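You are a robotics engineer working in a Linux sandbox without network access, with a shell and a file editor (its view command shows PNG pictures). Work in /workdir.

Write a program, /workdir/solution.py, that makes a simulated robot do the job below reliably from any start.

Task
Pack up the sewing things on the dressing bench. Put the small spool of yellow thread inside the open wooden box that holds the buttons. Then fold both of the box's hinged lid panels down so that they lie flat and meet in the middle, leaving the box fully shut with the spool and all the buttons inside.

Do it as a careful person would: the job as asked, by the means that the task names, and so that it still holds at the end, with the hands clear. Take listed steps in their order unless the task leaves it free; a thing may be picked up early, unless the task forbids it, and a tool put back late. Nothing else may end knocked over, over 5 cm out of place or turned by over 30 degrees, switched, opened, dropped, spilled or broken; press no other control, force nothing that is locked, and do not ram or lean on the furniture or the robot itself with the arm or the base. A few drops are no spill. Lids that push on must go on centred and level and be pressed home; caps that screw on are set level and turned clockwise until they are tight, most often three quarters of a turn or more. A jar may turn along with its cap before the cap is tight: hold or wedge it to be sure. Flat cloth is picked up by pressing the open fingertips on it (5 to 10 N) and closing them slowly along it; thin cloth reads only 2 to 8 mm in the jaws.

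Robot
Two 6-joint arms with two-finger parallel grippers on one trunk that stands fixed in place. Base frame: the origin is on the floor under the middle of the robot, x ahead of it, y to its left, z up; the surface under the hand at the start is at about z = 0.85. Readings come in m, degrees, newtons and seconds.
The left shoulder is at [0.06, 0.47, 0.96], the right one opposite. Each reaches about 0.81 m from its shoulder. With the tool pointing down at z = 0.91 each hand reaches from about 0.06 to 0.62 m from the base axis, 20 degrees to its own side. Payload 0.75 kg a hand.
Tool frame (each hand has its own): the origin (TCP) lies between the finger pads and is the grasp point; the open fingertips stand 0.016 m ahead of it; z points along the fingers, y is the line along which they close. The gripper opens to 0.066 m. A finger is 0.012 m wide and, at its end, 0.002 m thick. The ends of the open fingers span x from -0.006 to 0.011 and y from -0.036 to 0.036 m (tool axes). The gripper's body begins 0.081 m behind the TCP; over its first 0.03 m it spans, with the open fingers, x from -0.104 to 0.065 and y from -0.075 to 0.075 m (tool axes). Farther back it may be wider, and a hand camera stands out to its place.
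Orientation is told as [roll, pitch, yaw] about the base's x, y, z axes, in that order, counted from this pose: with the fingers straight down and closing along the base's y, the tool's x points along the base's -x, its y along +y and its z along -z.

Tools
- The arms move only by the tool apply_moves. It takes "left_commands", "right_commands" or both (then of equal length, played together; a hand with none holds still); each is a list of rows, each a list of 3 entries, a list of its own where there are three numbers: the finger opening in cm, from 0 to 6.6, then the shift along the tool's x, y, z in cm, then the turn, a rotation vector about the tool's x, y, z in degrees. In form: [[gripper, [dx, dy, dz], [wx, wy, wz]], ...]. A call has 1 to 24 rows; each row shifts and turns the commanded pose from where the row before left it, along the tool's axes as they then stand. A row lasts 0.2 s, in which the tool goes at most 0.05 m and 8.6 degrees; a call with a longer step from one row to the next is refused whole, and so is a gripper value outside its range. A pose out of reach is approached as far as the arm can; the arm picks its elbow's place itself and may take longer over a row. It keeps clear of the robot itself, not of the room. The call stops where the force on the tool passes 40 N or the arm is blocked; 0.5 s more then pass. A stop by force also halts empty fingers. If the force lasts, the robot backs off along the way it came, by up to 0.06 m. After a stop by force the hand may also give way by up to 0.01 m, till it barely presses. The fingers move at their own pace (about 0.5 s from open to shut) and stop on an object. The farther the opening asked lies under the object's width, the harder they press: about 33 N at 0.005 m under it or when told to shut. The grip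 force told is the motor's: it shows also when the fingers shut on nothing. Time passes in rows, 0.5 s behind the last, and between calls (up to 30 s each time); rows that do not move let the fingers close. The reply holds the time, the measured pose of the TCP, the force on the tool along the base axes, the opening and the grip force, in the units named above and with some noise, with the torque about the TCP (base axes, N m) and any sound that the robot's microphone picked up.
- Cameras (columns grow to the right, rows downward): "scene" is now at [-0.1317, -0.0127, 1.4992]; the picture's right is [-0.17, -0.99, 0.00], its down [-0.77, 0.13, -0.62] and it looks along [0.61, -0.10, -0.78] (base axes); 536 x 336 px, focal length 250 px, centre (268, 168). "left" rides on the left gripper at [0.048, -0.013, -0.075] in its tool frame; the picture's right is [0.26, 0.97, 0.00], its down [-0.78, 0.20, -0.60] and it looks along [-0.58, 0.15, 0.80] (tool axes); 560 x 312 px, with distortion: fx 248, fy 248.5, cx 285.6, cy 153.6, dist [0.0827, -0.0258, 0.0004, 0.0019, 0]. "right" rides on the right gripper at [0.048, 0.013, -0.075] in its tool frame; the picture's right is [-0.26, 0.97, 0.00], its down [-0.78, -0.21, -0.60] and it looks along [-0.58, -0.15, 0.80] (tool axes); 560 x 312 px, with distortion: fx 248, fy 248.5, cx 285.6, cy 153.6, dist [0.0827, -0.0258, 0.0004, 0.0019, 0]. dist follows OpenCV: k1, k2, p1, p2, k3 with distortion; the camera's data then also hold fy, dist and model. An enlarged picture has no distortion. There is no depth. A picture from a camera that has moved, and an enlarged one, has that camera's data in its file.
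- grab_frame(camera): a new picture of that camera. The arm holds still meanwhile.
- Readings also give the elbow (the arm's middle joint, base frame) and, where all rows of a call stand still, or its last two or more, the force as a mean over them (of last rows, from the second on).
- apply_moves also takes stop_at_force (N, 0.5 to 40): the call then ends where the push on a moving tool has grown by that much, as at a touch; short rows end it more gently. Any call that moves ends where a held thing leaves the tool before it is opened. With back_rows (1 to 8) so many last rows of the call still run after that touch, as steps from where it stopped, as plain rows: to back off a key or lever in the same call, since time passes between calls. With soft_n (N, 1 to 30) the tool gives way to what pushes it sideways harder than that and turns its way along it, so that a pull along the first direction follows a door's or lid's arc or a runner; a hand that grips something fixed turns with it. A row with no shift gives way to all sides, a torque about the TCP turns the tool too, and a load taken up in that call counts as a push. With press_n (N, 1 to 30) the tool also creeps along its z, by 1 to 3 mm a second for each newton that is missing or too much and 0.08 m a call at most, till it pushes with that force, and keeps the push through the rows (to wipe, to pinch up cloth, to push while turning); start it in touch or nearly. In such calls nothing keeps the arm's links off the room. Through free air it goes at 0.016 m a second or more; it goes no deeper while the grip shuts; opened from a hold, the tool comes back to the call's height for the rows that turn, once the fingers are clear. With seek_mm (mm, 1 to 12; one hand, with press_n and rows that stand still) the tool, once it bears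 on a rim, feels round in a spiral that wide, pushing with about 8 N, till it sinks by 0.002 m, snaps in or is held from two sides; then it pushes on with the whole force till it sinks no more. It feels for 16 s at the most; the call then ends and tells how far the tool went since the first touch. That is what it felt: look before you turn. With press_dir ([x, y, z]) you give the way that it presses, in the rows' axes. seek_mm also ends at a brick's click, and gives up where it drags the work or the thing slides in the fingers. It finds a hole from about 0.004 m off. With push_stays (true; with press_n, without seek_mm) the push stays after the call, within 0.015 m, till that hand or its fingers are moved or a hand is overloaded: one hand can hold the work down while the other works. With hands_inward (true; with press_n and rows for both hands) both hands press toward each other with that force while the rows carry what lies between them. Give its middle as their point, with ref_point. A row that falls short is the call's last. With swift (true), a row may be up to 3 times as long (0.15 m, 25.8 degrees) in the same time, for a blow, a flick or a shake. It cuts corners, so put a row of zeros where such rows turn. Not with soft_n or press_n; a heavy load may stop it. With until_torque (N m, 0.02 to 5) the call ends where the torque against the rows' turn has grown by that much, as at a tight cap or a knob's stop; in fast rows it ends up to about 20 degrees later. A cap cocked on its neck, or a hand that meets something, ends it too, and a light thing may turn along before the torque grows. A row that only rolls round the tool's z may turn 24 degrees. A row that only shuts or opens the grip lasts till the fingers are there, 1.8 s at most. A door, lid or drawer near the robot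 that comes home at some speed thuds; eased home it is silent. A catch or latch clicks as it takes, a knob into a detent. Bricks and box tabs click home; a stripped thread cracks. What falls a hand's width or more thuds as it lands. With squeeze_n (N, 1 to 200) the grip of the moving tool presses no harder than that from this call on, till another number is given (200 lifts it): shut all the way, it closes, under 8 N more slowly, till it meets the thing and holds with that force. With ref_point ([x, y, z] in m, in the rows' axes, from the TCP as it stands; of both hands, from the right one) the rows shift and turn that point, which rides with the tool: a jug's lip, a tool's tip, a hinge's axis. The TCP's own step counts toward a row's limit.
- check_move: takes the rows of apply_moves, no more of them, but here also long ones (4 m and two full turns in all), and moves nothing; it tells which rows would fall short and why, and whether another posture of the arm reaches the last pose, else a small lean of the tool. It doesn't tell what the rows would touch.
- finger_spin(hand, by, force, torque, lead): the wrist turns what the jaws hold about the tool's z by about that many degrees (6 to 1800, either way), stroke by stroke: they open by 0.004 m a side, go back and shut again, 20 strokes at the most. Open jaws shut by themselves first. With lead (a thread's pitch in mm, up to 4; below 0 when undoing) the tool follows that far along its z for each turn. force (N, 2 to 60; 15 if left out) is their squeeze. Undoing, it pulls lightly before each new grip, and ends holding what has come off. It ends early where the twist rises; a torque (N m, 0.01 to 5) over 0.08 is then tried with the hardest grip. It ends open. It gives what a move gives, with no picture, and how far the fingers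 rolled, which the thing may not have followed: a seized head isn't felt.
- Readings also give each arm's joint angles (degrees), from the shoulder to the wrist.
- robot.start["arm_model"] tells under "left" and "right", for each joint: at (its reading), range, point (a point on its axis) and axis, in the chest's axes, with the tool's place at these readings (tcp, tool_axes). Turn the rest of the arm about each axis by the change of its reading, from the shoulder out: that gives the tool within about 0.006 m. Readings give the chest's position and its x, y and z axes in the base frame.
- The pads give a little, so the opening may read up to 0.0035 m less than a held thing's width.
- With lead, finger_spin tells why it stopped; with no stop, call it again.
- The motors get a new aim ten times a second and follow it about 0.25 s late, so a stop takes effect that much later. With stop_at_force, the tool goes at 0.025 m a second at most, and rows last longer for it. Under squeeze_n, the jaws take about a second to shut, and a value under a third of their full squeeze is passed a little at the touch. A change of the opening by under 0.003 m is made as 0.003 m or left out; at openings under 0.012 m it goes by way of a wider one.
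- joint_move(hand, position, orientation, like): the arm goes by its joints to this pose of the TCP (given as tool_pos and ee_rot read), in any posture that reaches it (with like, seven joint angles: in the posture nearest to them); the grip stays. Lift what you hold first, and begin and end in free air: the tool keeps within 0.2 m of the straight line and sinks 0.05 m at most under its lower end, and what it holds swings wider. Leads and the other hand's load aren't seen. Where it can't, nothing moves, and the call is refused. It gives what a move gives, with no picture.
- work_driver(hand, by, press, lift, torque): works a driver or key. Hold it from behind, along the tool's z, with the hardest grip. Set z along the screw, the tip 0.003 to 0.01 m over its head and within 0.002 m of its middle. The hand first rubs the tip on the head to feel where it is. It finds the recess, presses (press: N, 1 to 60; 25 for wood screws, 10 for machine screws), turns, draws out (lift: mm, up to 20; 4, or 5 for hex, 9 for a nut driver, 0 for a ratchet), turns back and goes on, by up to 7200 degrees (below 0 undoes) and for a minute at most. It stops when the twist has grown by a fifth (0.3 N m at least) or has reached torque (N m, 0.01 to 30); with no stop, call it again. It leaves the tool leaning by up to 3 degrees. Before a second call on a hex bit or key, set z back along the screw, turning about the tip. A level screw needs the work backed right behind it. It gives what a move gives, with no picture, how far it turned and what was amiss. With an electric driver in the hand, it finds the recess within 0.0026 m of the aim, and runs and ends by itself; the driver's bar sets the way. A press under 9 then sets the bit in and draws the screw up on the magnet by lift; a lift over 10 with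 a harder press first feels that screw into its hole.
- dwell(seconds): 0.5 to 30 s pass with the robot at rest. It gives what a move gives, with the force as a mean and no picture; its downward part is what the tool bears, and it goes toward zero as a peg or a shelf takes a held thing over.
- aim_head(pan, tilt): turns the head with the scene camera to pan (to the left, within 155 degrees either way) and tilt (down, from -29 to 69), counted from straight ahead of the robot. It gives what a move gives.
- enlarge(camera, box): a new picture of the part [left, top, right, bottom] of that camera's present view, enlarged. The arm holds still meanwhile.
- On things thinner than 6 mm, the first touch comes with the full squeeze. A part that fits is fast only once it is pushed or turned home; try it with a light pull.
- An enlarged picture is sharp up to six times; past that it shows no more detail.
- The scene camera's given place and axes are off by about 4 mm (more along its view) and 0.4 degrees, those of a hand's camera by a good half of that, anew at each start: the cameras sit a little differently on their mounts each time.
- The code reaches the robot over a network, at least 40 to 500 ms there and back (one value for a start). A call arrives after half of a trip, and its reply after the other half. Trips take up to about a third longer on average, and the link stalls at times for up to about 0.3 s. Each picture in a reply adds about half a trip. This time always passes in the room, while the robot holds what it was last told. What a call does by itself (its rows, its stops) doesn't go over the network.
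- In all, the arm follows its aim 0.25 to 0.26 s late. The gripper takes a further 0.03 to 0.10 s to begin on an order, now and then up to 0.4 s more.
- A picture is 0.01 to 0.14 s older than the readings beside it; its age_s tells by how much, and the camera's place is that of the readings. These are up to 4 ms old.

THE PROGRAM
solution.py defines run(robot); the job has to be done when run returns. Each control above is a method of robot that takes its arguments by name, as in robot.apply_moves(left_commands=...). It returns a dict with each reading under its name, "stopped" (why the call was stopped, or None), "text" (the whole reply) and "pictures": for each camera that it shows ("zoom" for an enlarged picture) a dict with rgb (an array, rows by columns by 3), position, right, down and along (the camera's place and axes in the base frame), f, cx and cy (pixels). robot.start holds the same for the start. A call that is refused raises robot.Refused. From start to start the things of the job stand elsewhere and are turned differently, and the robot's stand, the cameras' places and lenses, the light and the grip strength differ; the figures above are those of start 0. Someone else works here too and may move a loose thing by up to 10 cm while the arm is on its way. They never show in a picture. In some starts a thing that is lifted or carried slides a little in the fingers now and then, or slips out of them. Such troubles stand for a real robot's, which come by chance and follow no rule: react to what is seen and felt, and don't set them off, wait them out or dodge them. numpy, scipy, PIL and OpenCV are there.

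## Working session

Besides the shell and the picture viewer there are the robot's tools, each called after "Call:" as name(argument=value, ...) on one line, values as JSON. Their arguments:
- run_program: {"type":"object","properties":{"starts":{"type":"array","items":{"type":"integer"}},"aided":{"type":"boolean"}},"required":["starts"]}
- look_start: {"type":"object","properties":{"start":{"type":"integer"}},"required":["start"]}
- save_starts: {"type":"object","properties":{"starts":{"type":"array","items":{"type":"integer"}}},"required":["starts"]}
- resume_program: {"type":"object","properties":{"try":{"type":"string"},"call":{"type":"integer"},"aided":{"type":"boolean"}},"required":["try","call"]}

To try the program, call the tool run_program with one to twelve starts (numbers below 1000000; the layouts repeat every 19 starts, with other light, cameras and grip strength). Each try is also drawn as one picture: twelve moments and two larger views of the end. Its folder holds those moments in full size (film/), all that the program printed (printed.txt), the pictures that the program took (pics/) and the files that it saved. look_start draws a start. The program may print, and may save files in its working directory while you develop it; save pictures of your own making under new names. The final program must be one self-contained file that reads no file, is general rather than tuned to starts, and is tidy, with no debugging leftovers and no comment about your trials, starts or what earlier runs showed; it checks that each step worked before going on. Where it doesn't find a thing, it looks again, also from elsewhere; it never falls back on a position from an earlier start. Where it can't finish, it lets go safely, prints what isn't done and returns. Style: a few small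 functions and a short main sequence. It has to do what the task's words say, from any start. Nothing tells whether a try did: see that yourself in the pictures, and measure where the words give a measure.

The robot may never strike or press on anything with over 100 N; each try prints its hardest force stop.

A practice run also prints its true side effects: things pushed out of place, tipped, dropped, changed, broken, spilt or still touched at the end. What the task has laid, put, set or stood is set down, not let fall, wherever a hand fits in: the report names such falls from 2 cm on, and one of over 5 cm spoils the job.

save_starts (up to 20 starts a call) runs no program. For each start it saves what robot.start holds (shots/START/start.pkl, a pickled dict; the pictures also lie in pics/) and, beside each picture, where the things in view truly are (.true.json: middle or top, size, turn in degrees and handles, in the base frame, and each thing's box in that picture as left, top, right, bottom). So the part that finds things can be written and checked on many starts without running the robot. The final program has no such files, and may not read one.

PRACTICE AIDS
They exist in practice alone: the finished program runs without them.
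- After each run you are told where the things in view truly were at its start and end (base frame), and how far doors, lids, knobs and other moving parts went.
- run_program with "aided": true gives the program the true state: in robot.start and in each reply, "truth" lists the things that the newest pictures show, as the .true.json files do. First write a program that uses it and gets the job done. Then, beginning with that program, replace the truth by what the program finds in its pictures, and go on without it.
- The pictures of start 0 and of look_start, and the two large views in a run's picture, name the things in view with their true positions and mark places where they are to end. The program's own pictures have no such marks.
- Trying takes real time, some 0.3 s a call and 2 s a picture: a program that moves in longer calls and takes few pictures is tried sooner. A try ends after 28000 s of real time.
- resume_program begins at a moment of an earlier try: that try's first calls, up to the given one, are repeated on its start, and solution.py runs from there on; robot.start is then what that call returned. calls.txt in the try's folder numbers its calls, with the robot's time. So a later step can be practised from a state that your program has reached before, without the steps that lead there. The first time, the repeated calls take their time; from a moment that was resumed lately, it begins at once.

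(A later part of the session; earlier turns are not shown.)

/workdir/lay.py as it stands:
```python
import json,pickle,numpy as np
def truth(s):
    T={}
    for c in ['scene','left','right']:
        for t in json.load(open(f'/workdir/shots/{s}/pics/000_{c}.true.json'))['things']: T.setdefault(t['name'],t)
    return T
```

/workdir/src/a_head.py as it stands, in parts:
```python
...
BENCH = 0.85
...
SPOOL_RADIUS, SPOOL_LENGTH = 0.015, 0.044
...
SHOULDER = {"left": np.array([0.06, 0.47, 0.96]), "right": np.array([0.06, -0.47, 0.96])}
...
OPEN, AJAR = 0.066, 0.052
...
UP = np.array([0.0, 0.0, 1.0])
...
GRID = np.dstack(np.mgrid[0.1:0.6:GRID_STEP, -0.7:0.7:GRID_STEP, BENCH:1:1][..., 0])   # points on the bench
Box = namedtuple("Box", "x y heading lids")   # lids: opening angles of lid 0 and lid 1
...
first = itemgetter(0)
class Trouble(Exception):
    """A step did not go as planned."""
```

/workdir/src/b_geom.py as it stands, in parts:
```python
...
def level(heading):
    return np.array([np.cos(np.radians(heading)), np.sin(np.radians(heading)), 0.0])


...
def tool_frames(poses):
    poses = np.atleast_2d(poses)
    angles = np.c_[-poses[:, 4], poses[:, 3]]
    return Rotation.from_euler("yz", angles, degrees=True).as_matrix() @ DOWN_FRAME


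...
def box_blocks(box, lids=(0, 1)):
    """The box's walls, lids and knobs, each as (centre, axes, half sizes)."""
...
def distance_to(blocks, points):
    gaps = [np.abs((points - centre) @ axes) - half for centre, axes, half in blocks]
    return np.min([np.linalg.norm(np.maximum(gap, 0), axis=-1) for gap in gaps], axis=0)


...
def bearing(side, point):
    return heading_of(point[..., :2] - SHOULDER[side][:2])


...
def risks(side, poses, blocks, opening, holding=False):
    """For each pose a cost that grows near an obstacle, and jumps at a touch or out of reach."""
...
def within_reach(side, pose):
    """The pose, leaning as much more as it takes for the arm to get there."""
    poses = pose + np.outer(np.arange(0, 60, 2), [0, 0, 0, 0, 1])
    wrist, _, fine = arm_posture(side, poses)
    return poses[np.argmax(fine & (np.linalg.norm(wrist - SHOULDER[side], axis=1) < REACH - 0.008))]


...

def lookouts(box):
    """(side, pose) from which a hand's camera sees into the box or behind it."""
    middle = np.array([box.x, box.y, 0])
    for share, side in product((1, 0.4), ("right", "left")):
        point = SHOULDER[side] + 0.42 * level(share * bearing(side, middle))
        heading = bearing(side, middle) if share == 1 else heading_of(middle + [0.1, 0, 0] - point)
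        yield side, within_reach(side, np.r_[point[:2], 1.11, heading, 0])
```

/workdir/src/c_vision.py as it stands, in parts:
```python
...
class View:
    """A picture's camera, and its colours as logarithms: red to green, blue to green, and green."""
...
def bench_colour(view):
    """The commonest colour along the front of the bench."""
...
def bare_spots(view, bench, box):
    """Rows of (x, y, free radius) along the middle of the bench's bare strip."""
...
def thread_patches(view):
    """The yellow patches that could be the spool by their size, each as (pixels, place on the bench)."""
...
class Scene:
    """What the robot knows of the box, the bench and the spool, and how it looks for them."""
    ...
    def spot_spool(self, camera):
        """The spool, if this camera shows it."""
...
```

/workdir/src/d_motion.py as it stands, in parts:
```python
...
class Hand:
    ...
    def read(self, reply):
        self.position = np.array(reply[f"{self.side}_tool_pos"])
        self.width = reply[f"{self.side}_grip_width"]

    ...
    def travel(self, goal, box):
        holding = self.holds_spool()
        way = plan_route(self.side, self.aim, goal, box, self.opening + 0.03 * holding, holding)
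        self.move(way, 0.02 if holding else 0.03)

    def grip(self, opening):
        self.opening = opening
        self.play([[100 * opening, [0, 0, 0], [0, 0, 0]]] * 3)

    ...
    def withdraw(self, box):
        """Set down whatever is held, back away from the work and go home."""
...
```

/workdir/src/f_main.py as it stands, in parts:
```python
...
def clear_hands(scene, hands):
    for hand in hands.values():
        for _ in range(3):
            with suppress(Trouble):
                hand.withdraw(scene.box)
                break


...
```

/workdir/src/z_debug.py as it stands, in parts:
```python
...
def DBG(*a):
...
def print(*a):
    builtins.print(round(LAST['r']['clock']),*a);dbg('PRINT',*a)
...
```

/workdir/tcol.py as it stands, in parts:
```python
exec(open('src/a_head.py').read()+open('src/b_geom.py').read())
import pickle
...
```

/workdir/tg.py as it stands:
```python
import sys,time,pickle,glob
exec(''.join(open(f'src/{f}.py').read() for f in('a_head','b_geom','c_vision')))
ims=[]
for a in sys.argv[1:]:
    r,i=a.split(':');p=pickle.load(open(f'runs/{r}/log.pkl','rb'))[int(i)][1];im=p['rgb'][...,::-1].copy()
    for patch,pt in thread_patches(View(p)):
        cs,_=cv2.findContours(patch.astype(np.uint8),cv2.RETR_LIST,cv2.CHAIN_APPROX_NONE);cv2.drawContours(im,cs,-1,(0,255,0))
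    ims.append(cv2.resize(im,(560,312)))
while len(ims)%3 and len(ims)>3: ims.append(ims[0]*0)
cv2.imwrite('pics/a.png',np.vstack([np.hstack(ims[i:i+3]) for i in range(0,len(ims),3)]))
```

Call:
run_program(starts=[119,120,122,124], aided=true)

```text
start 119: the program ran to its end; ended at 275 s after 179 calls; force stops 0; side effects: none; picture: runs/014_start119/film.png
truly, at the start (base frame, m): thread spool middle [0.369, -0.445, 0.872], turned -22.0 degrees; button box middle [0.3, 0.006, 0.885], turned -42.0 degrees; button box left lid middle [0.193, 0.103, 0.984], turned to 100.0 degrees (shut 0.0, open 100.0); button box right lid middle [0.407, -0.092, 0.984], turned to 100.0 degrees (shut 0.0, open 100.0); coat button middle [0.28, 0.064, 0.858], turned 138.0 degrees; coat button middle [0.247, 0.081, 0.858], turned 138.0 degrees; coat button middle [0.3, 0.033, 0.858], turned 138.0 degrees; coat button middle [0.247, 0.028, 0.858], turned 138.0 degrees; coat button middle [0.213, 0.044, 0.858], turned 138.0 degrees; coat button middle [0.266, -0.004, 0.858], turned 138.0 degrees; coat button middle [0.334, 0.016, 0.858], turned 138.0 degrees; coat button middle [0.3, -0.021, 0.858], turned 138.0 degrees; coat button middle [0.353, -0.016, 0.858], turned 138.0 degrees; coat button middle [0.353, -0.07, 0.858], turned 138.0 degrees; coat button middle [0.32, -0.053, 0.858], turned 138.0 degrees; coat button middle [0.387, -0.033, 0.858], turned 138.0 degrees
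truly, at the end (base frame, m): thread spool middle [0.369, -0.445, 0.872], turned -22.0 degrees; button box middle [0.3, 0.006, 0.885], turned -42.0 degrees; button box left lid middle [0.193, 0.103, 0.984], turned to 100.0 degrees (shut 0.0, open 100.0); button box right lid middle [0.407, -0.092, 0.984], turned to 100.0 degrees (shut 0.0, open 100.0); gel brush middle [0.495, -0.498, 0.855], turned -90.0 degrees; make-up mirror glass middle [0.545, -0.7, 1.035], turned to 0.0 degrees (shut 0.0, open 40.0); small heated roller middle [0.525, 0.45, 0.88], turned 180.0 degrees; press-on nail middle [0.52, -0.397, 0.867], turned -90.0 degrees; small heated roller middle [0.545, 0.395, 0.88], turned 180.0 degrees; press-on nail stand middle [0.52, -0.365, 0.858], turned -90.0 degrees; cleaning tablet middle [0.49, 0.295, 0.853], turned 180.0 degrees; nail gel pot middle [0.575, -0.505, 0.86], turned -90.0 degrees; nail gel pot lid middle [0.565, -0.565, 0.854], turned 180.0 degrees; rose wax pot middle [0.576, 0.55, 0.902], turned -90.0 degrees; straightener jaw middle [0.495, 0.723, 0.895], turned to 11.0 degrees (shut 0.0, open 11.0); soother middle [0.517, -0.258, 0.863], turned -110.0 degrees
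truly, parts that move: button box left lid turns from 0 (shut) to 100 (open) degrees: 100 at the start, 100 to 100 on the way, 100 at the end; button box right lid turns from 0 (shut) to 100 (open) degrees: 100 at the start, 100 to 100 on the way, 100 at the end; make-up mirror glass turns from 0 (shut) to 40 (open) degrees: 0 at the start, 0 to 0 on the way, 0 at the end; straightener jaw turns from 0 (shut) to 11 (open) degrees: 11 at the start, 11 to 11 on the way, 11 at the end; teeth drawer slides from 0 (shut) to 380 (open) mm: 0 at the start, 0 to 0 on the way, 0 at the end
31 Starting over: the spool is not where it was seen.
56 Starting over: the spool is not where it was seen.
82 Starting over: the spool is not where it was seen.
111 Starting over: the spool is not where it was seen.
138 Starting over: the spool is not where it was seen.
164 Starting over: the spool is not where it was seen.
190 Starting over: the spool is not where it was seen.
218 Starting over: the spool is not where it was seen.
244 Starting over: the spool is not where it was seen.
271 Starting over: the spool is not where it was seen.
275 Not done: the spool is not in the box, and the lids are left open.

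start 120: the program ran to its end; ended at 402 s after 223 calls; force stops 0; side effects: none; picture: runs/014_start120/film.png
truly, at the start (base frame, m): thread spool middle [0.342, -0.251, 0.872], turned -26.0 degrees; button box middle [0.385, -0.081, 0.885], turned 93.0 degrees; button box left lid middle [0.391, -0.226, 0.984], turned to 100.0 degrees (shut 0.0, open 100.0); button box right lid middle [0.378, 0.063, 0.984], turned to 100.0 degrees (shut 0.0, open 100.0); coat button middle [0.369, -0.172, 0.858], turned -87.0 degrees; coat button middle [0.357, -0.136, 0.858], turned -87.0 degrees; coat button middle [0.366, -0.1, 0.858], turned -87.0 degrees; coat button middle [0.419, -0.17, 0.858], turned -87.0 degrees; coat button middle [0.407, -0.134, 0.858], turned -87.0 degrees; coat button middle [0.354, -0.065, 0.858], turned -87.0 degrees; coat button middle [0.416, -0.098, 0.858], turned -87.0 degrees; coat button middle [0.363, -0.028, 0.858], turned -87.0 degrees; coat button middle [0.413, -0.026, 0.858], turned -87.0 degrees; coat button middle [0.351, 0.007, 0.858], turned -87.0 degrees; small heated roller middle [0.575, 0.45, 0.88], turned 180.0 degrees; coat button middle [0.401, 0.01, 0.858], turned -87.0 degrees
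truly, at the end (base frame, m): thread spool middle [0.365, -0.385, 0.872], turned -122.0 degrees; button box middle [0.385, -0.081, 0.885], turned 93.0 degrees; button box left lid middle [0.391, -0.226, 0.984], turned to 100.0 degrees (shut 0.0, open 100.0); button box right lid middle [0.378, 0.063, 0.984], turned to 100.0 degrees (shut 0.0, open 100.0); gel brush middle [0.545, -0.498, 0.855], turned -90.0 degrees; small heated roller middle [0.575, 0.45, 0.88], turned 180.0 degrees; make-up mirror glass middle [0.595, -0.7, 1.035], turned to 0.0 degrees (shut 0.0, open 40.0); cleaning tablet middle [0.54, 0.359, 0.853], turned 180.0 degrees; press-on nail middle [0.57, -0.397, 0.867], turned -90.0 degrees; press-on nail middle [0.57, -0.381, 0.867], turned -90.0 degrees; press-on nail middle [0.57, -0.365, 0.867], turned -90.0 degrees; small heated roller middle [0.595, 0.395, 0.88], turned 180.0 degrees; press-on nail middle [0.57, -0.349, 0.867], turned -90.0 degrees; cleaning tablet middle [0.548, 0.327, 0.853], turned 180.0 degrees; press-on nail stand middle [0.57, -0.365, 0.858], turned -90.0 degrees; press-on nail middle [0.57, -0.333, 0.867], turned -90.0 degrees
truly, parts that move: button box left lid turns from 0 (shut) to 100 (open) degrees: 100 at the start, 100 to 100 on the way, 100 at the end; button box right lid turns from 0 (shut) to 100 (open) degrees: 100 at the start, 100 to 100 on the way, 100 at the end; make-up mirror glass turns from 0 (shut) to 40 (open) degrees: 0 at the start, 0 to 0 on the way, 0 at the end; teeth drawer slides from 0 (shut) to 380 (open) mm: 0 at the start, 0 to 0 on the way, 0 at the end; roller heater switch turns from -10 (shut) to 10 (open) degrees: -10 at the start, -10 to -10 on the way, -10 at the end
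114 Starting over: the spool is not to be seen.
150 Starting over: the spool is not to be seen.
186 Starting over: the spool is not to be seen.
221 Starting over: the spool is not to be seen.
257 Starting over: the spool is not to be seen.
293 Starting over: the spool is not to be seen.
330 Starting over: the spool is not to be seen.
366 Starting over: the spool is not to be seen.
402 Starting over: the spool is not to be seen.
402 Not done: the spool is not in the box, and the lids are left open.

start 122: the program ran to its end; ended at 313 s after 192 calls; force stops 0; side effects: none; picture: runs/014_start122/film.png
truly, at the start (base frame, m): thread spool middle [0.297, -0.17, 0.872], turned 56.0 degrees; button box middle [0.334, 0.05, 0.885], turned -114.0 degrees; button box left lid middle [0.393, 0.182, 0.984], turned to 100.0 degrees (shut 0.0, open 100.0); button box right lid middle [0.275, -0.082, 0.984], turned to 100.0 degrees (shut 0.0, open 100.0); coat button middle [0.343, 0.144, 0.858], turned 66.0 degrees; coat button middle [0.279, -0.024, 0.858], turned 66.0 degrees; coat button middle [0.325, -0.045, 0.858], turned 66.0 degrees; coat button middle [0.338, 0.107, 0.858], turned 66.0 degrees; coat button middle [0.33, -0.008, 0.858], turned 66.0 degrees; coat button middle [0.285, 0.013, 0.858], turned 66.0 degrees; coat button middle [0.389, 0.124, 0.858], turned 66.0 degrees; coat button middle [0.314, 0.079, 0.858], turned 66.0 degrees; coat button middle [0.383, 0.087, 0.858], turned 66.0 degrees; coat button middle [0.308, 0.042, 0.858], turned 66.0 degrees; coat button middle [0.354, 0.021, 0.858], turned 66.0 degrees; coat button middle [0.36, 0.058, 0.858], turned 66.0 degrees
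truly, at the end (base frame, m): thread spool middle [0.297, -0.17, 0.872], turned 56.0 degrees; button box middle [0.334, 0.05, 0.885], turned -114.0 degrees; button box left lid middle [0.393, 0.182, 0.984], turned to 100.0 degrees (shut 0.0, open 100.0); button box right lid middle [0.275, -0.082, 0.984], turned to 100.0 degrees (shut 0.0, open 100.0); make-up mirror glass middle [0.545, -0.65, 1.035], turned to 0.0 degrees (shut 0.0, open 40.0); gel brush middle [0.495, -0.448, 0.855], turned -90.0 degrees; small heated roller middle [0.525, 0.5, 0.88], turned 180.0 degrees; small heated roller middle [0.545, 0.445, 0.88], turned 180.0 degrees; cleaning tablet middle [0.49, 0.345, 0.853], turned 180.0 degrees; press-on nail middle [0.52, -0.347, 0.867], turned -90.0 degrees; press-on nail middle [0.52, -0.331, 0.867], turned -90.0 degrees; make-up mirror button middle [0.509, -0.644, 0.869], slid to -0.0 (shut 0.0, open 0.003); press-on nail middle [0.52, -0.315, 0.867], turned -90.0 degrees; press-on nail stand middle [0.52, -0.315, 0.858], turned -90.0 degrees; nail gel pot lid middle [0.565, -0.515, 0.854], turned 180.0 degrees; nail gel pot middle [0.575, -0.455, 0.86], turned -90.0 degrees
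truly, parts that move: button box left lid turns from 0 (shut) to 100 (open) degrees: 100 at the start, 100 to 100 on the way, 100 at the end; button box right lid turns from 0 (shut) to 100 (open) degrees: 100 at the start, 100 to 100 on the way, 100 at the end; make-up mirror glass turns from 0 (shut) to 40 (open) degrees: 0 at the start, 0 to 0 on the way, 0 at the end; make-up mirror button slides from 0 (shut) to 3 (open) mm: -0 at the start, -0 to -0 on the way, -0 at the end; roller heater switch turns from -10 (shut) to 10 (open) degrees: -10 at the start, -10 to -10 on the way, -10 at the end
36 Starting over: the spool is not to be seen.
67 Starting over: the spool is not to be seen.
98 Starting over: the spool is not to be seen.
129 Starting over: the spool is not to be seen.
160 Starting over: the spool is not to be seen.
190 Starting over: the spool is not to be seen.
221 Starting over: the spool is not to be seen.
252 Starting over: the spool is not to be seen.
282 Starting over: the spool is not to be seen.
313 Starting over: the spool is not to be seen.
313 Not done: the spool is not in the box, and the lids are left open.

start 124: the program ran to its end; ended at 390 s after 196 calls; force stops 0; side effects: none; picture: runs/014_start124/film.png
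truly, at the start (base frame, m): thread spool middle [0.366, -0.348, 0.872], turned -22.0 degrees; button box middle [0.342, -0.115, 0.885], turned 69.0 degrees; button box left lid middle [0.289, -0.25, 0.984], turned to 100.0 degrees (shut 0.0, open 100.0); button box right lid middle [0.395, 0.019, 0.984], turned to 100.0 degrees (shut 0.0, open 100.0); gel brush middle [0.495, -0.448, 0.855], turned -90.0 degrees; press-on nail middle [0.52, -0.347, 0.867], turned -90.0 degrees; press-on nail middle [0.52, -0.331, 0.867], turned -90.0 degrees; press-on nail middle [0.52, -0.315, 0.867], turned -90.0 degrees; press-on nail middle [0.52, -0.299, 0.867], turned -90.0 degrees; press-on nail stand middle [0.52, -0.315, 0.858], turned -90.0 degrees; make-up mirror glass middle [0.545, -0.65, 1.035], turned to 0.0 degrees (shut 0.0, open 40.0); small heated roller middle [0.525, 0.5, 0.88], turned 180.0 degrees; cleaning tablet middle [0.49, 0.409, 0.853], turned 180.0 degrees; soother middle [0.517, -0.208, 0.863], turned -110.0 degrees; coat button middle [0.363, -0.143, 0.858], turned -111.0 degrees; nail gel pot middle [0.575, -0.455, 0.86], turned -90.0 degrees
truly, at the end (base frame, m): thread spool middle [0.366, -0.348, 0.872], turned -22.0 degrees; button box middle [0.342, -0.115, 0.885], turned 69.0 degrees; button box left lid middle [0.289, -0.25, 0.984], turned to 100.0 degrees (shut 0.0, open 100.0); button box right lid middle [0.395, 0.019, 0.984], turned to 100.0 degrees (shut 0.0, open 100.0); make-up mirror glass middle [0.545, -0.65, 1.035], turned to 0.0 degrees (shut 0.0, open 40.0); small heated roller middle [0.525, 0.5, 0.88], turned 180.0 degrees; gel brush middle [0.495, -0.448, 0.855], turned -90.0 degrees; small heated roller middle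 [0.545, 0.445, 0.88], turned 180.0 degrees; make-up mirror button middle [0.509, -0.644, 0.869], slid to -0.0 (shut 0.0, open 0.003); press-on nail stand middle [0.52, -0.315, 0.858], turned -90.0 degrees; nail gel pot lid middle [0.565, -0.515, 0.854], turned 180.0 degrees; nail gel pot middle [0.575, -0.455, 0.86], turned -90.0 degrees; lit make-up mirror middle [0.545, -0.65, 0.943], turned -100.0 degrees; rose wax pot middle [0.576, 0.6, 0.902], turned -90.0 degrees; mouth guard middle [0.568, 0.368, 0.855], turned -120.0 degrees; soaking beaker middle [0.555, 0.275, 0.893], turned 180.0 degrees
truly, parts that move: button box left lid turns from 0 (shut) to 100 (open) degrees: 100 at the start, 100 to 100 on the way, 100 at the end; button box right lid turns from 0 (shut) to 100 (open) degrees: 100 at the start, 100 to 100 on the way, 100 at the end; make-up mirror glass turns from 0 (shut) to 40 (open) degrees: 0 at the start, 0 to 0 on the way, 0 at the end; ultrasonic cleaner start button slides from 0 (shut) to 3 (open) mm: -0 at the start, -0 to -0 on the way, -0 at the end; roller heater lid turns from 0 (shut) to 88 (open) degrees: -0 at the start, -0 to -0 on the way, -0 at the end; roller heater switch turns from -10 (shut) to 10 (open) degrees: -10 at the start, -10 to -10 on the way, -10 at the end; make-up mirror button slides from 0 (shut) to 3 (open) mm: -0 at the start, -0 to -0 on the way, -0 at the end
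42 Starting over: the spool is not to be seen.
81 Starting over: the spool is not to be seen.
120 Starting over: the spool is not to be seen.
158 Starting over: the spool is not to be seen.
196 Starting over: the spool is not to be seen.
235 Starting over: the spool is not to be seen.
273 Starting over: the spool is not to be seen.
311 Starting over: the spool is not to be seen.
351 Starting over: the spool is not to be seen.
389 Starting over: the spool is not to be seen.
389 Not done: the spool is not in the box, and the lids are left open.
```

```bash
cd /workdir && for s in 119 120 122 124; do echo == $s; grep -v '^   ' runs/014_start$s/dbg.txt | tr -s ' ' | cut -c1-150 | head -16; done; python3 - <<'E'
import pickle
for s in (119,120,122,124):
    L=pickle.load(open(f'runs/014_start{s}/log.pkl','rb'));print(s,[(i,l[0]) for i,l in enumerate(L[:24])])
E
```

```text
== 119
7.3 #1 box 0.883 [ 0.295 0.002 137.5 100. 100. ] err [-5.1 -4.2 -0.5]
11.2 #3 spool right 0.0 [0.514 0.035 0.861 0.842 0.54 0. ] err [145. 480. -11.] tilt 0 -22.0
11.2 #4 spool right 0.0 [0.512 0.034 0.862 0.836 0.549 0. ] err [143. 479. -10.] tilt 0 -22.0
18.7 #6 spool left 0.966 [ 0.396 -0.421 0.872 0. 0. 1. ] err [27. 24. 0.] tilt 0 -22.0
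22.5 #6 plan right [ 0.396 -0.421 0.88 8.332 0. ] [ 0.295 0.002 0.886 63.533 0. ]
31.0 #7 spool right 0.512 [ 0.343 -0.429 0.867 0.751 0.661 0. ] err [-26. 16. -5.] tilt 0 -22.0
PRINT Starting over: the spool is not where it was seen.
35.5 #9 box 0.876 [ 0.296 0.002 137.5 100. 100. ] err [-4.4 -4.4 -0.5]
39.6 #11 spool right 0.0 [ 0.51 0.045 0.862 -0.949 -0.315 0. ] err [141. 490. -10.] tilt 0 -22.0
46.9 #13 spool left 0.961 [ 0.396 -0.419 0.873 0. 0. 1. ] err [27. 26. 1.] tilt 0 -22.0
50.7 #13 plan right [ 0.396 -0.419 0.881 8.565 0. ] [ 0.296 0.002 0.887 63.457 0. ]
56.5 #14 spool right 0.512 [ 0.345 -0.427 0.864 0.8 0.6 0. ] err [-24. 18. -8.] tilt 0 -22.0
PRINT Starting over: the spool is not where it was seen.
61.3 #16 box 0.876 [ 0.296 0.003 137.5 100. 100. ] err [-4.4 -2.8 -0.5]
65.2 #18 spool right 0.0 [ 0.511 0.045 0.863 -0.971 -0.239 0. ] err [142. 490. -9.] tilt 0 -22.0
72.7 #20 spool left 0.969 [ 0.397 -0.423 0.872 0. 0. 1. ] err [28. 22. -0.] tilt 0 -22.0
== 120
5.0 #1 box 0.861 [ 0.39 -0.076 92.75 100. 100. ] err [ 5.3 5.3 -0.2]
9.7 #3 spool right 0.0 [0.596 0.028 0.862 0.764 0.645 0. ] err [254. 279. -10.] tilt 0 -26.0
9.7 #4 spool right 0.0 [0.612 0.042 0.866 0. 0. 1. ] err [270. 293. -6.] tilt 0 -26.0
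26.1 #7 spool right 0.956 [ 0.343 -0.261 0.872 0. 0. 1. ] err [ 1. -10. -0.] tilt 0 -26.0
30.7 #7 plan right [ 0.343 -0.261 0.88 86.445 44. ] [ 0.365 -0.38 0.88 -13.56 44. ]
39.7 #8 spool right 0.947 [ 0.335 -0.257 0.873 0. 0. 1. ] err [-7. -6. 1.] tilt 0 -26.0
42.2 #9 spool right 0.963 [ 0.336 -0.251 0.872 0. 0. 1. ] err [-6. 0. -0.] tilt 0 -26.0
55.2 #10 check 0.85 0.847 [ 0.392 -0.076 93.125 100. 100. ] err [7.3 5.3 0.1]
70.9 #10 set down [0.002 0. 0.005]
73.3 #11 spool right 0.961 [ 0.375 -0.383 0.876 0. 0. 1. ] err [10. 2. 4.] tilt 0 -122.0
78.7 #13 box 0.858 [ 0.391 -0.075 92.75 100. 100. ] err [ 5.8 5.7 -0.2]
83.6 #15 spool right 0.0 [0.597 0.028 0.861 0.74 0.672 0. ] err [232. 413. -11.] tilt 0 -122.0
83.6 #16 spool right 0.0 [0.596 0.028 0.862 0.736 0.677 0. ] err [231. 413. -10.] tilt 0 -122.0
100.2 #19 spool right 0.0 [0.592 0.004 0.861 0.389 0.921 0. ] err [227. 389. -11.] tilt 0 -122.0
100.2 #20 spool right 0.0 [0.595 0.003 0.862 0.292 0.957 0. ] err [230. 388. -10.] tilt 0 -122.0
108.9 #22 spool left 0.0 [0.598 0.053 0.868 0. 0. 1. ] err [233. 438. -4.] tilt 0 -122.0
== 122
7.0 #1 box 0.895 [ 0.332 0.048 66.5 100. 100. ] err [-2.3 -1.9 0.5]
10.9 #3 spool right 0.0 [0.544 0.057 0.864 0.791 0.612 0. ] err [247. 227. -8.] tilt 0 56.0
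24.8 #6 spool right 0.0 [0.561 0.049 0.861 0.215 0.977 0. ] err [264. 219. -11.] tilt 0 56.0
32.3 #8 spool left 0.0 [0.552 0.105 0.869 0. 0. 1. ] err [255. 275. -3.] tilt 0 56.0
32.3 #9 spool left 0.0 [0.553 0.106 0.869 0. 0. 1. ] err [256. 276. -3.] tilt 0 56.0
PRINT Starting over: the spool is not to be seen.
37.6 #11 box 0.893 [ 0.332 0.05 65.5 100. 100. ] err [-2.3 -0.4 -0.5]
41.4 #13 spool right 0.0 [0.545 0.057 0.863 0.804 0.594 0. ] err [248. 227. -9.] tilt 0 56.0
55.5 #16 spool right 0.0 [0.56 0.049 0.861 0.261 0.965 0. ] err [263. 219. -11.] tilt 0 56.0
63.0 #18 spool left 0.0 [0.553 0.106 0.87 0. 0. 1. ] err [256. 276. -2.] tilt 0 56.0
63.0 #19 spool left 0.0 [0.551 0.105 0.87 0. 0. 1. ] err [254. 275. -2.] tilt 0 56.0
PRINT Starting over: the spool is not to be seen.
68.2 #21 box 0.896 [ 0.331 0.049 66. 100. 100. ] err [-2.8 -1.3 0. ]
72.1 #23 spool right 0.0 [0.544 0.057 0.863 0.795 0.607 0. ] err [247. 227. -9.] tilt 0 56.0
86.5 #26 spool right 0.0 [0.561 0.046 0.862 0.16 0.987 0. ] err [264. 216. -10.] tilt 0 56.0
93.9 #28 spool left 0.0 [0.553 0.106 0.87 0. 0. 1. ] err [256. 276. -2.] tilt 0 56.0
== 124
4.3 #1 box 0.824 [ 0.341 -0.117 69. 100. 100. ] err [-0.8 -2. 0. ]
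17.6 #5 spool left 0.0 [0.54 0.115 0.87 0. 0. 1. ] err [174. 463. -2.] tilt 0 -22.0
26.8 #7 spool right 0.0 [0.549 0.123 0.863 0.073 0.997 0. ] err [183. 471. -9.] tilt 0 -22.0
35.8 #9 spool left 0.0 [0.542 0.113 0.871 0. 0. 1. ] err [176. 461. -1.] tilt 0 -22.0
35.8 #10 spool left 0.573 [ 0.344 -0.346 0.862 -0.169 0.986 0. ] err [-22. 2. -10.] tilt 0 -22.0
PRINT Starting over: the spool is not to be seen.
43.2 #12 box 0.836 [ 0.341 -0.117 69.125 100. 100. ] err [-0.6 -2.2 0.1]
56.1 #15 spool left 0.0 [0.541 0.114 0.868 0. 0. 1. ] err [175. 462. -4.] tilt 0 -22.0
65.7 #18 spool right 0.0 [0.548 0.12 0.864 0.07 0.998 0. ] err [182. 468. -8.] tilt 0 -22.0
74.7 #20 spool left 0.0 [0.541 0.113 0.871 0. 0. 1. ] err [175. 461. -1.] tilt 0 -22.0
74.7 #21 spool left 0.557 [ 0.343 -0.343 0.864 -0.218 0.976 0. ] err [-23. 5. -8.] tilt 0 -22.0
PRINT Starting over: the spool is not to be seen.
82.1 #23 box 0.837 [ 0.341 -0.117 69.25 100. 100. ] err [-1.1 -1.8 0.2]
94.8 #26 spool left 0.0 [0.539 0.114 0.869 0. 0. 1. ] err [173. 462. -3.] tilt 0 -22.0
104.6 #29 spool right 0.0 [0.548 0.123 0.863 0.104 0.995 0. ] err [182. 471. -9.] tilt 0 -22.0
113.6 #31 spool left 0.0 [0.542 0.114 0.871 0. 0. 1. ] err [176. 462. -1.] tilt 0 -22.0
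119 [(0, 'scene'), (1, 'scene+'), (2, 'right'), (3, 'right+'), (4, 'right+'), (5, 'left'), (6, 'left+'), (7, 'right'), (8, 'scene'), (9, 'scene+'), (10, 'right'), (11, 'right+'), (12, 'left'), (13, 'left+'), (14, 'right'), (15, 'scene'), (16, 'scene+'), (17, 'right'), (18, 'right+'), (19, 'left'), (20, 'left+'), (21, 'right'), (22, 'scene'), (23, 'scene+')]
120 [(0, 'scene'), (1, 'scene+'), (2, 'right'), (3, 'right+'), (4, 'right+'), (5, 'left'), (6, 'right'), (7, 'right+'), (8, 'right'), (9, 'right'), (10, 'scene'), (11, 'right'), (12, 'scene'), (13, 'scene+'), (14, 'right'), (15, 'right+'), (16, 'right+'), (17, 'left'), (18, 'right'), (19, 'right+'), (20, 'right+'), (21, 'left'), (22, 'left+'), (23, 'left+')]
122 [(0, 'scene'), (1, 'scene+'), (2, 'right'), (3, 'right+'), (4, 'left'), (5, 'right'), (6, 'right+'), (7, 'left'), (8, 'left+'), (9, 'left+'), (10, 'scene'), (11, 'scene+'), (12, 'right'), (13, 'right+'), (14, 'left'), (15, 'right'), (16, 'right+'), (17, 'left'), (18, 'left+'), (19, 'left+'), (20, 'scene'), (21, 'scene+'), (22, 'right'), (23, 'right+')]
124 [(0, 'scene'), (1, 'scene+'), (2, 'right'), (3, 'right+'), (4, 'left'), (5, 'left+'), (6, 'right'), (7, 'right+'), (8, 'left'), (9, 'left+'), (10, 'left+'), (11, 'scene'), (12, 'scene+'), (13, 'right'), (14, 'left'), (15, 'left+'), (16, 'left+'), (17, 'right'), (18, 'right+'), (19, 'left'), (20, 'left+'), (21, 'left+'), (22, 'scene'), (23, 'scene+')]
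```

```bash
cd /workdir && python3 tg.py 014_start119:2 014_start119:5 014_start119:7  014_start122:2 014_start122:4 014_start122:5 014_start122:7 014_start124:2 014_start124:4 014_start124:6 014_start124:8 014_start124:10
```

```text
(no output)
```

View /workdir/pics/a.png

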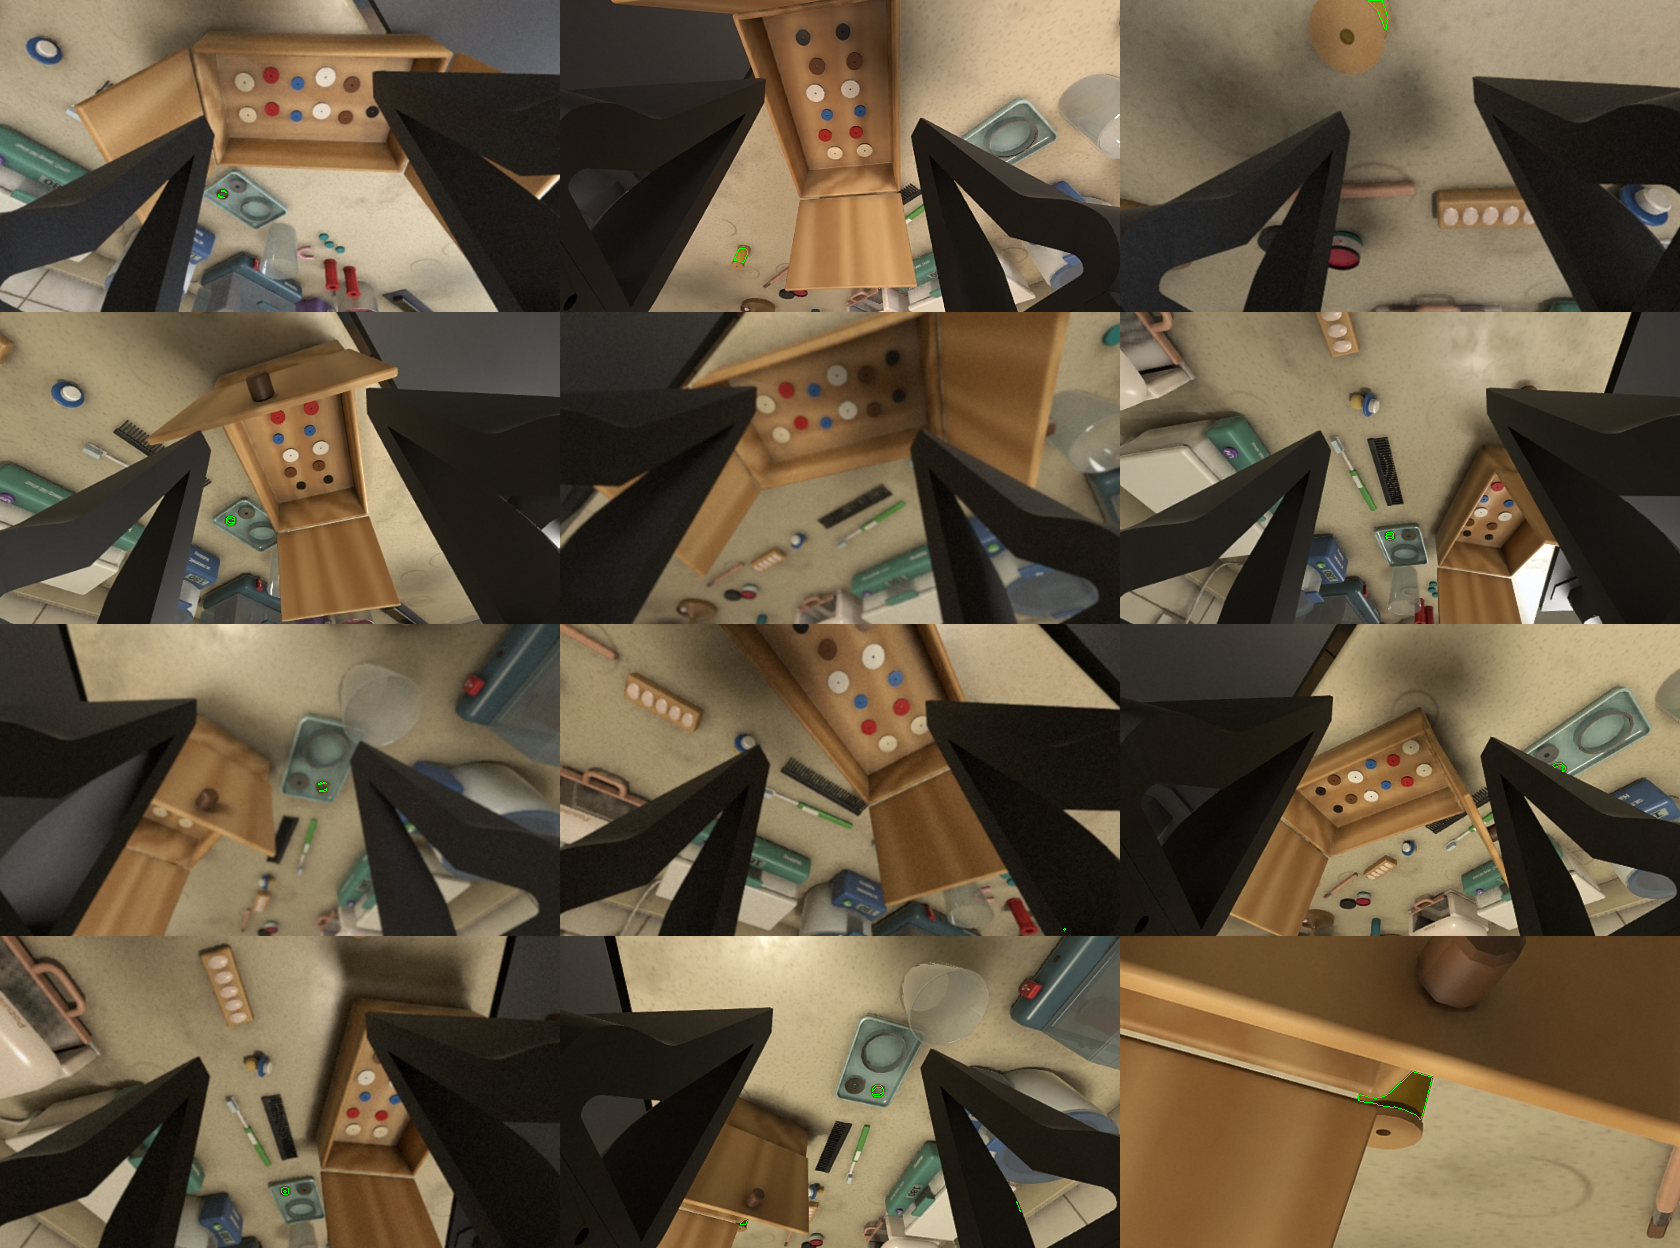

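```bash
cd /workdir && python3 - <<'E'
import re
def sub(f,a,b):
    s=open(f).read(); assert s.count(a)==1,(f,a,s.count(a)); open(f,'w').write(s.replace(a,b))
s=open('src/b_geom.py').read()
i=s.index('def lookouts(box):')
s=s[:i]+'''def plan_look(point, box, rises):
    """(side, pose), at the lowest rise that is safe, with the point in clear view between the fingers."""
    blocks, options = box_blocks(box), []
    for side, turn, rise in product(SHOULDER, range(-100, 101, 20), rises):
        heading = bearing(side, point) + turn
        pose = within_reach(side, np.r_[point + rise * (UP - 0.42 * level(heading)), heading, 0])
        gap = distance_to(blocks, np.linspace(point, pose[:3], 30)).min()
        cost = risks(side, pose[None], blocks, OPEN)[0] + 10 * rise - 200 * min(gap, 0.04)
        options.append((cost + (turn / 80) ** 2 + (pose[4] / 12) ** 2, side, pose))
    return min(options, key=first)[1:]

'''
open('src/b_geom.py','w').write(s)
E
sed -n 200,270p src/c_vision.py; sed -n 1,45p src/f_main.py; cat tplan.py | head -30
```

```text
class Scene:
    """What the robot knows of the box, the bench and the spool, and how it looks for them."""

    def __init__(self, robot):
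        self.robot = robot
        self.box = self.spots = self.bench = None
        self.sighting = None    # where a hand last saw the spool, if not where it was expected
        self.dropped = False    # whether the spool was lifted and not set down again

    def survey(self):
        """Find the box and the bare bench, turning the head if need be."""
        heading, lids = self.box[2:] if self.box else (90, (LID_OPEN, LID_OPEN))
        for pan, tilt in ((0, 52), (-25, 48), (25, 48), (0, 62)):
            self.robot.aim_head(pan=pan, tilt=tilt)
            view = grab(self.robot, "scene")
            self.bench = bench_colour(view)
            wood = cv2.erode(np.uint8(wood_evidence(view, self.bench) > 0), np.ones((3, 3)))
            wood &= view.outline([[0.36, 0, RIM] + CORNERS * [0.26, 0.55, 0.07]])
            for _, _, middle in islice(patches(wood), 2):
                point = view.point_at(middle, RIM)
                guesses = [Box(*point[:2], heading + turn, lids) for turn in range(-80, 90, 20)]
                zoom = close_up(self.robot, "scene", view, point, 0.24)
                overlap, box = fit_box(zoom, self.bench, [fit_box(view, self.bench, guesses)[1]])
                DBG("box", overlap, box)
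                if overlap > 0.5:
                    self.box, self.spots = box, bare_spots(view, self.bench, box)
                    return zoom
        raise Trouble("the box is not to be seen")

    def check_box(self):
        """Make sure that the box still stands where it stood."""
        view, box = grab(self.robot, "scene"), self.box
        guesses = [box._replace(x=box.x + x, y=box.y + y) for x, y in product((0, 0.06, -0.06), repeat=2)]
        overlap, seen = fit_box(view, self.bench, guesses)
        before = overlap_with(wood_near(view, self.bench, box))(box_outline(view, box))
        DBG("check", overlap, before, seen)
        if overlap > max(before + 0.1, 0.6) and np.hypot(seen.x - box.x, seen.y - box.y) > 0.02:
            self.box = seen
            raise Trouble("the box has been moved")

    def raised_lid(self, view):
        """The lid that the picture shows to be up, though it was folded down; else None."""
        overlap = overlap_with(wood_near(view, self.bench, self.box))
        best, lid = max((overlap(box_outline(view, with_lid(self.box, lid, angle))), lid)
                        for lid, angle in product((0, 1), (15, 30, 60, LID_OPEN)))
        DBG("raised", best, overlap(box_outline(view, self.box)))
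        return lid if best > overlap(box_outline(view, self.box)) + 0.02 else None

    def spot_spool(self, camera):
        """The spool, if this camera shows it."""
        view = grab(self.robot, camera)
        front = min(self.spots[:, 0] - self.spots[:, 2], default=0.15) - 0.02
        points = [point for _, point in thread_patches(view) if front < point[0] < 0.72 and abs(point[1]) < 0.8]
        for point in points[:6]:
            near = np.linalg.norm(point - view.origin) < 0.25
            zoom = view if near else close_up(self.robot, camera, view, point, 0.06)
            ground, enough = (BENCH + BOARD, 0.62) if inside(self.box, point) else (BENCH, 0.77)
            for patch, place in thread_patches(zoom):
                if np.linalg.norm(place - point) < 0.02:
                    overlap, spool = fit_spool(zoom, patch, place, ground)
                    DBG("spool", camera, overlap, spool)
                    if overlap > enough:
                        return spool
                    break
        return None


# ---------------------------------------------------------------- the job

def find_spool(scene, hands):
    """Look from the head, then with each hand from above the bench."""
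    spool, scene.sighting = scene.sighting or scene.spot_spool("scene"), None
    for side, pose in lookouts(scene.box):
        if spool:
            break
        hands[side].travel(pose, scene.box)
        spool = scene.spot_spool(side)
        hands[side].travel(hands[side].home, scene.box)
    if not spool:
        raise Trouble("the spool is not to be seen")
    return spool


def take_spool(scene, hand, pose, spool):
    """Come at the spool under the eye of the hand's camera, grip it and lift it."""
    hand.grip(AJAR)
    hand.travel(backed_off(pose, HOVER), scene.box)
    offset = np.zeros(5)
    for distance in (0.05, 0):
        hand.settle(backed_off(pose + offset, distance))
        seen = scene.spot_spool(hand.side)
        if not seen or np.linalg.norm(seen.centre - spool.centre) > 0.025 or abs(seen.axis @ spool.axis) < 0.9:
            scene.sighting = seen
            raise Trouble("the spool is not where it was seen")
        offset[:3] = np.clip(seen.centre - spool.centre, [-1, -1, -0.004], [1, 1, 0.008])
    if np.linalg.norm((pose + offset)[:3] - hand.position) > 0.003:
        hand.settle(pose + offset)
    hand.grip(0)
    scene.dropped = hand.holds_spool()
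    if scene.dropped:
        hand.move([backed_off(pose + offset, HOVER)], 0.012)
    if not hand.holds_spool():
        raise Trouble("the fingers missed the spool")


def leave_spool(scene, hand, pose):
    """Carry the spool to the pose, and let go only once it rests there."""
    hand.travel(backed_off(pose, HOVER), scene.box)
    scene.check_box()
    hand.settle(backed_off(pose, 0.04))
import time,pickle
exec(''.join(open(f'src/{f}.py').read() for f in('a_head','b_geom','c_vision')))
from lay import truth
np.set_printoptions(precision=2,suppress=True,linewidth=200)
for s in [1,2,3,22,41,9,16,14,33,52,5]:
    T=truth(s);b=T['button box'];box=Box(*b['centre'][:2],b['yaw'],(100,100));t0=time.time()
    sp=Spool(np.array(T['thread spool']['centre']),UP)
    v=View(pickle.load(open(f'shots/{s}/start.pkl','rb'))['pictures']['scene']);bare=bare_spots(v,bench_colour(v),box);front=(bare[:,0]-bare[:,2]).min()
    h,a,b=plan_transfer(sp,box,bare);t1=time.time()
    w=plan_route(h,backed_off(a,HOVER),backed_off(b,HOVER),box,0.03,True);P=in_steps([backed_off(a,HOVER)]+w,0.01)
    print(s,h[0],'lean',int(a[4]),'box' if inside(box,b[:3]) else 'relay','front %.2f minx %.2f maxx %.2f maxz %.2f'%(front,P[:,0].min(),P[:,0].max(),P[:,2].max()),'risk',risks(h,P,box_blocks(box),0.03,True).max().round(1),risks(h,np.array([a,b]),box_blocks(box),AJAR).round(1),round(t1-t0,1))
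```

```bash
cd /workdir && python3 - <<'E'
import re
def sub(f,a,b):
    s=open(f).read(); assert s.count(a)==1,(f,a,s.count(a)); open(f,'w').write(s.replace(a,b))
f='src/c_vision.py'
sub(f,'''        self.box = self.spots = self.bench = None
''','''        self.box = self.spots = self.bench = self.front = None
        self.last_seen = None   # where any camera last saw the spool
''')
sub(f,'''                    self.box, self.spots = box, bare_spots(view, self.bench, box)
''','''                    self.box, self.spots = box, bare_spots(view, self.bench, box)
                    self.front = min(self.spots[:, 0] - self.spots[:, 2], default=0.15)
''')
sub(f,'''        front = min(self.spots[:, 0] - self.spots[:, 2], default=0.15) - 0.02
        points = [point for _, point in thread_patches(view) if front < point[0] < 0.72 and abs(point[1]) < 0.8]
''','''        points = [point for _, point in thread_patches(view)
                  if self.front - 0.03 < point[0] < 0.72 and abs(point[1]) < 0.8]
''')
sub(f,'''                    if overlap > enough:
                        return spool
                    break
        return None
''','''                    if overlap > enough:
                        self.last_seen = spool.centre
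                        return spool
                    break
        return None

    def hiding_places(self):
        """Points in the box, round it and along the bench, the likeliest first."""
        middle = np.array([self.box.x, self.box.y, BENCH + SPOOL_LENGTH / 2])
        offsets = [*product((-0.19, -0.06, 0.06, 0.19), [0]), *product((-0.08, 0.08), (-0.13, 0.13))]
        points = [middle + along * level(self.box.heading) + across * level(self.box.heading + 90)
                  for along, across in offsets]
        points += [np.array([x, y, middle[2]]) for x, y, _ in self.spots[::3]]
        likely = middle + [0.1, 0, 0] if self.last_seen is None else self.last_seen
        return sorted((point for point in [likely, *points] if point[0] > self.front),
                      key=lambda point: np.linalg.norm(point - likely))
''')
f='src/f_main.py'
s=open(f).read()
i=s.index('def find_spool');j=s.index('def take_spool')
s=s[:i]+'''def look_at(scene, hands, point, rises):
    """The spool, if a hand's camera sees it from above this point."""
    side, pose = plan_look(point, scene.box, rises)
    DBG("look", side, point, pose)
    for hand in hands.values():
        if hand.side != side:
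            hand.withdraw(scene.box)
    hands[side].grip(OPEN)
    hands[side].travel(pose, scene.box)
    return scene.spot_spool(side)


def find_spool(scene, hands):
    """Look from the head; failing that, search with the hands' cameras and take a closer look."""
    spool, scene.sighting = scene.sighting or scene.spot_spool("scene"), None
    if spool:
        return spool
    for point in scene.hiding_places():
        spool = look_at(scene, hands, point, [0.24])
        if spool:
            spool = look_at(scene, hands, spool.centre, [0.12, 0.18, 0.24]) or spool
            clear_hands(scene, hands)
            return spool
    raise Trouble("the spool is not to be seen")


'''+s[j:]
open(f,'w').write(s)
E
cat > tcov.py <<'E'
import time,pickle
exec(''.join(open(f'src/{f}.py').read() for f in('a_head','b_geom','c_vision')))
from lay import truth
import matplotlib; matplotlib.use('Agg'); import matplotlib.pyplot as plt
E
python3 -c "import matplotlib" 2>&1; cat > tcov.py <<'E'
import time,pickle
exec(''.join(open(f'src/{f}.py').read() for f in('a_head','b_geom','c_vision')))
from lay import truth
np.set_printoptions(precision=2,suppress=True,linewidth=200)
tiles=[]
def hidden(blocks,eye,P):
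    h=np.zeros(len(P),bool)
    for c,A,half in blocks:
        o=(eye-c)@A;d=(P-eye)@A;d=np.where(abs(d)<1e-9,1e-9,d)
        t1=(-half-o)/d;t2=(half-o)/d
        lo=np.minimum(t1,t2).max(1);hi=np.maximum(t1,t2).min(1)
        h|=(lo<hi)&(lo<1)&(hi>0)
    return h
def clear(blocks,eye,P):
    return ~np.any([hidden(blocks,eye,P+d) for d in ([0,0,.015],[.008,0,-.005],[-.008,0,-.005],[0,.008,-.005],[0,-.008,-.005])],axis=0)
for s in range(19):
    T=truth(s);b=T['button box'];box=Box(*b['centre'][:2],b['yaw'],(100,100));t0=time.time()
    v=View(pickle.load(open(f'shots/{s}/start.pkl','rb'))['pictures']['scene']);sc=Scene(None);sc.box=box;sc.spots=bare_spots(v,bench_colour(v),box);sc.front=(sc.spots[:,0]-sc.spots[:,2]).min()
    P=GRID.reshape(-1,3)+[0,0,.024];B=box_blocks(box)
    ok=(distance_to(B,P)>0.015)&(P[:,0]>sc.front)&(P[:,0]<sc.front+0.3)&(abs(P[:,1])<.55)
    head=clear(B,v.origin,P);n=np.zeros(len(P));rk=[];pts=sc.hiding_places();poses=[]
    for p in pts:
        side,pose=plan_look(p,box,[0.24]);F=tool_frames(pose)[0];poses.append(pose)
        eye=pose[:3]+F@[.048,-.013 if side=='left' else .013,-.075]
        L=(P-eye)@F; fw=np.degrees(np.arctan2(-L[:,0],L[:,2]));sd=np.degrees(np.arctan2(L[:,1],np.hypot(L[:,0],L[:,2])))
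        steep=np.degrees(np.arctan2(np.linalg.norm((P-eye)[:,:2],axis=1),eye[2]-P[:,2]))
        n+=(fw>9)&(fw<55)&((abs(sd)<13)|((fw<16)&(abs(sd)<35)))&(steep>14)&clear(B,eye,P)
        rk.append(risks(side,pose[None],B,OPEN)[0])
    poses=np.array(poses)
    print(s,len(pts),'hidden from head',(ok&~head).sum(),'unseen',(ok&~head&(n==0)).sum(),'all unseen %.2f'%((ok&(n==0)).sum()/ok.sum()),'risk',max(rk).round(1),'lean',poses[:,4].max(),'x',poses[:,0].max().round(2),'y',abs(poses[:,1]).max().round(2),round(time.time()-t0,1))
    im=np.zeros((len(P),3),np.uint8);im[ok&head&(n>0)]=200;im[ok&head&(n==0)]=120;im[ok&~head&(n>0)]=(0,200,0);im[ok&~head&(n==0)]=(0,0,255)
    tiles.append(cv2.resize(im.reshape(*GRID.shape[:2],3)[::-1,::-1],None,fx=1.5,fy=1.5,interpolation=0))
tiles.append(tiles[0]*0)
cv2.imwrite('pics/a.png',np.vstack([np.hstack(tiles[i:i+4]) for i in range(0,20,4)]))
E
sed -i 's/^def DBG.*//' /dev/null; python3 tcov.py
```

```text
Traceback (most recent call last):
  File "<string>", line 1, in <module>
    import matplotlib
ModuleNotFoundError: No module named 'matplotlib'
0 12 hidden from head 1981 unseen 82 all unseen 0.13 risk 0.0 lean 16.0 x 0.46 y 0.49 2.5
1 13 hidden from head 1908 unseen 16 all unseen 0.08 risk 0.0 lean 12.0 x 0.41 y 0.49 2.4
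2 14 hidden from head 1361 unseen 81 all unseen 0.10 risk 0.0 lean 18.0 x 0.43 y 0.49 2.5
3 11 hidden from head 1250 unseen 157 all unseen 0.27 risk 0.0 lean 20.0 x 0.51 y 0.46 2.0
4 11 hidden from head 1884 unseen 231 all unseen 0.19 risk 0.0 lean 12.0 x 0.46 y 0.49 2.2
5 13 hidden from head 1236 unseen 27 all unseen 0.04 risk 0.0 lean 6.0 x 0.39 y 0.49 2.5
6 14 hidden from head 1759 unseen 76 all unseen 0.13 risk 0.0 lean 24.0 x 0.44 y 0.49 2.6
7 13 hidden from head 1757 unseen 18 all unseen 0.10 risk 0.0 lean 18.0 x 0.43 y 0.49 2.3
8 13 hidden from head 1453 unseen 23 all unseen 0.14 risk 0.0 lean 6.0 x 0.41 y 0.46 2.7
9 13 hidden from head 1490 unseen 15 all unseen 0.13 risk 0.0 lean 14.0 x 0.4 y 0.49 2.3
10 13 hidden from head 1716 unseen 15 all unseen 0.10 risk 0.0 lean 4.0 x 0.43 y 0.49 2.4
11 14 hidden from head 841 unseen 147 all unseen 0.18 risk 0.0 lean 12.0 x 0.44 y 0.49 2.6
12 14 hidden from head 1624 unseen 151 all unseen 0.15 risk 0.0 lean 16.0 x 0.49 y 0.49 2.7
13 13 hidden from head 1856 unseen 6 all unseen 0.07 risk 0.0 lean 18.0 x 0.48 y 0.49 2.6
14 13 hidden from head 1261 unseen 16 all unseen 0.14 risk 0.0 lean 12.0 x 0.5 y 0.49 2.4
15 14 hidden from head 938 unseen 192 all unseen 0.10 risk 0.0 lean 22.0 x 0.51 y 0.49 2.5
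16 12 hidden from head 1747 unseen 137 all unseen 0.21 risk 0.0 lean 14.0 x 0.49 y 0.49 2.2
17 11 hidden from head 2012 unseen 130 all unseen 0.16 risk 0.0 lean 14.0 x 0.4 y 0.49 2.0
18 14 hidden from head 1225 unseen 28 all unseen 0.16 risk 0.0 lean 22.0 x 0.48 y 0.49 2.8sed: couldn't edit /dev/null: not a regular file
```

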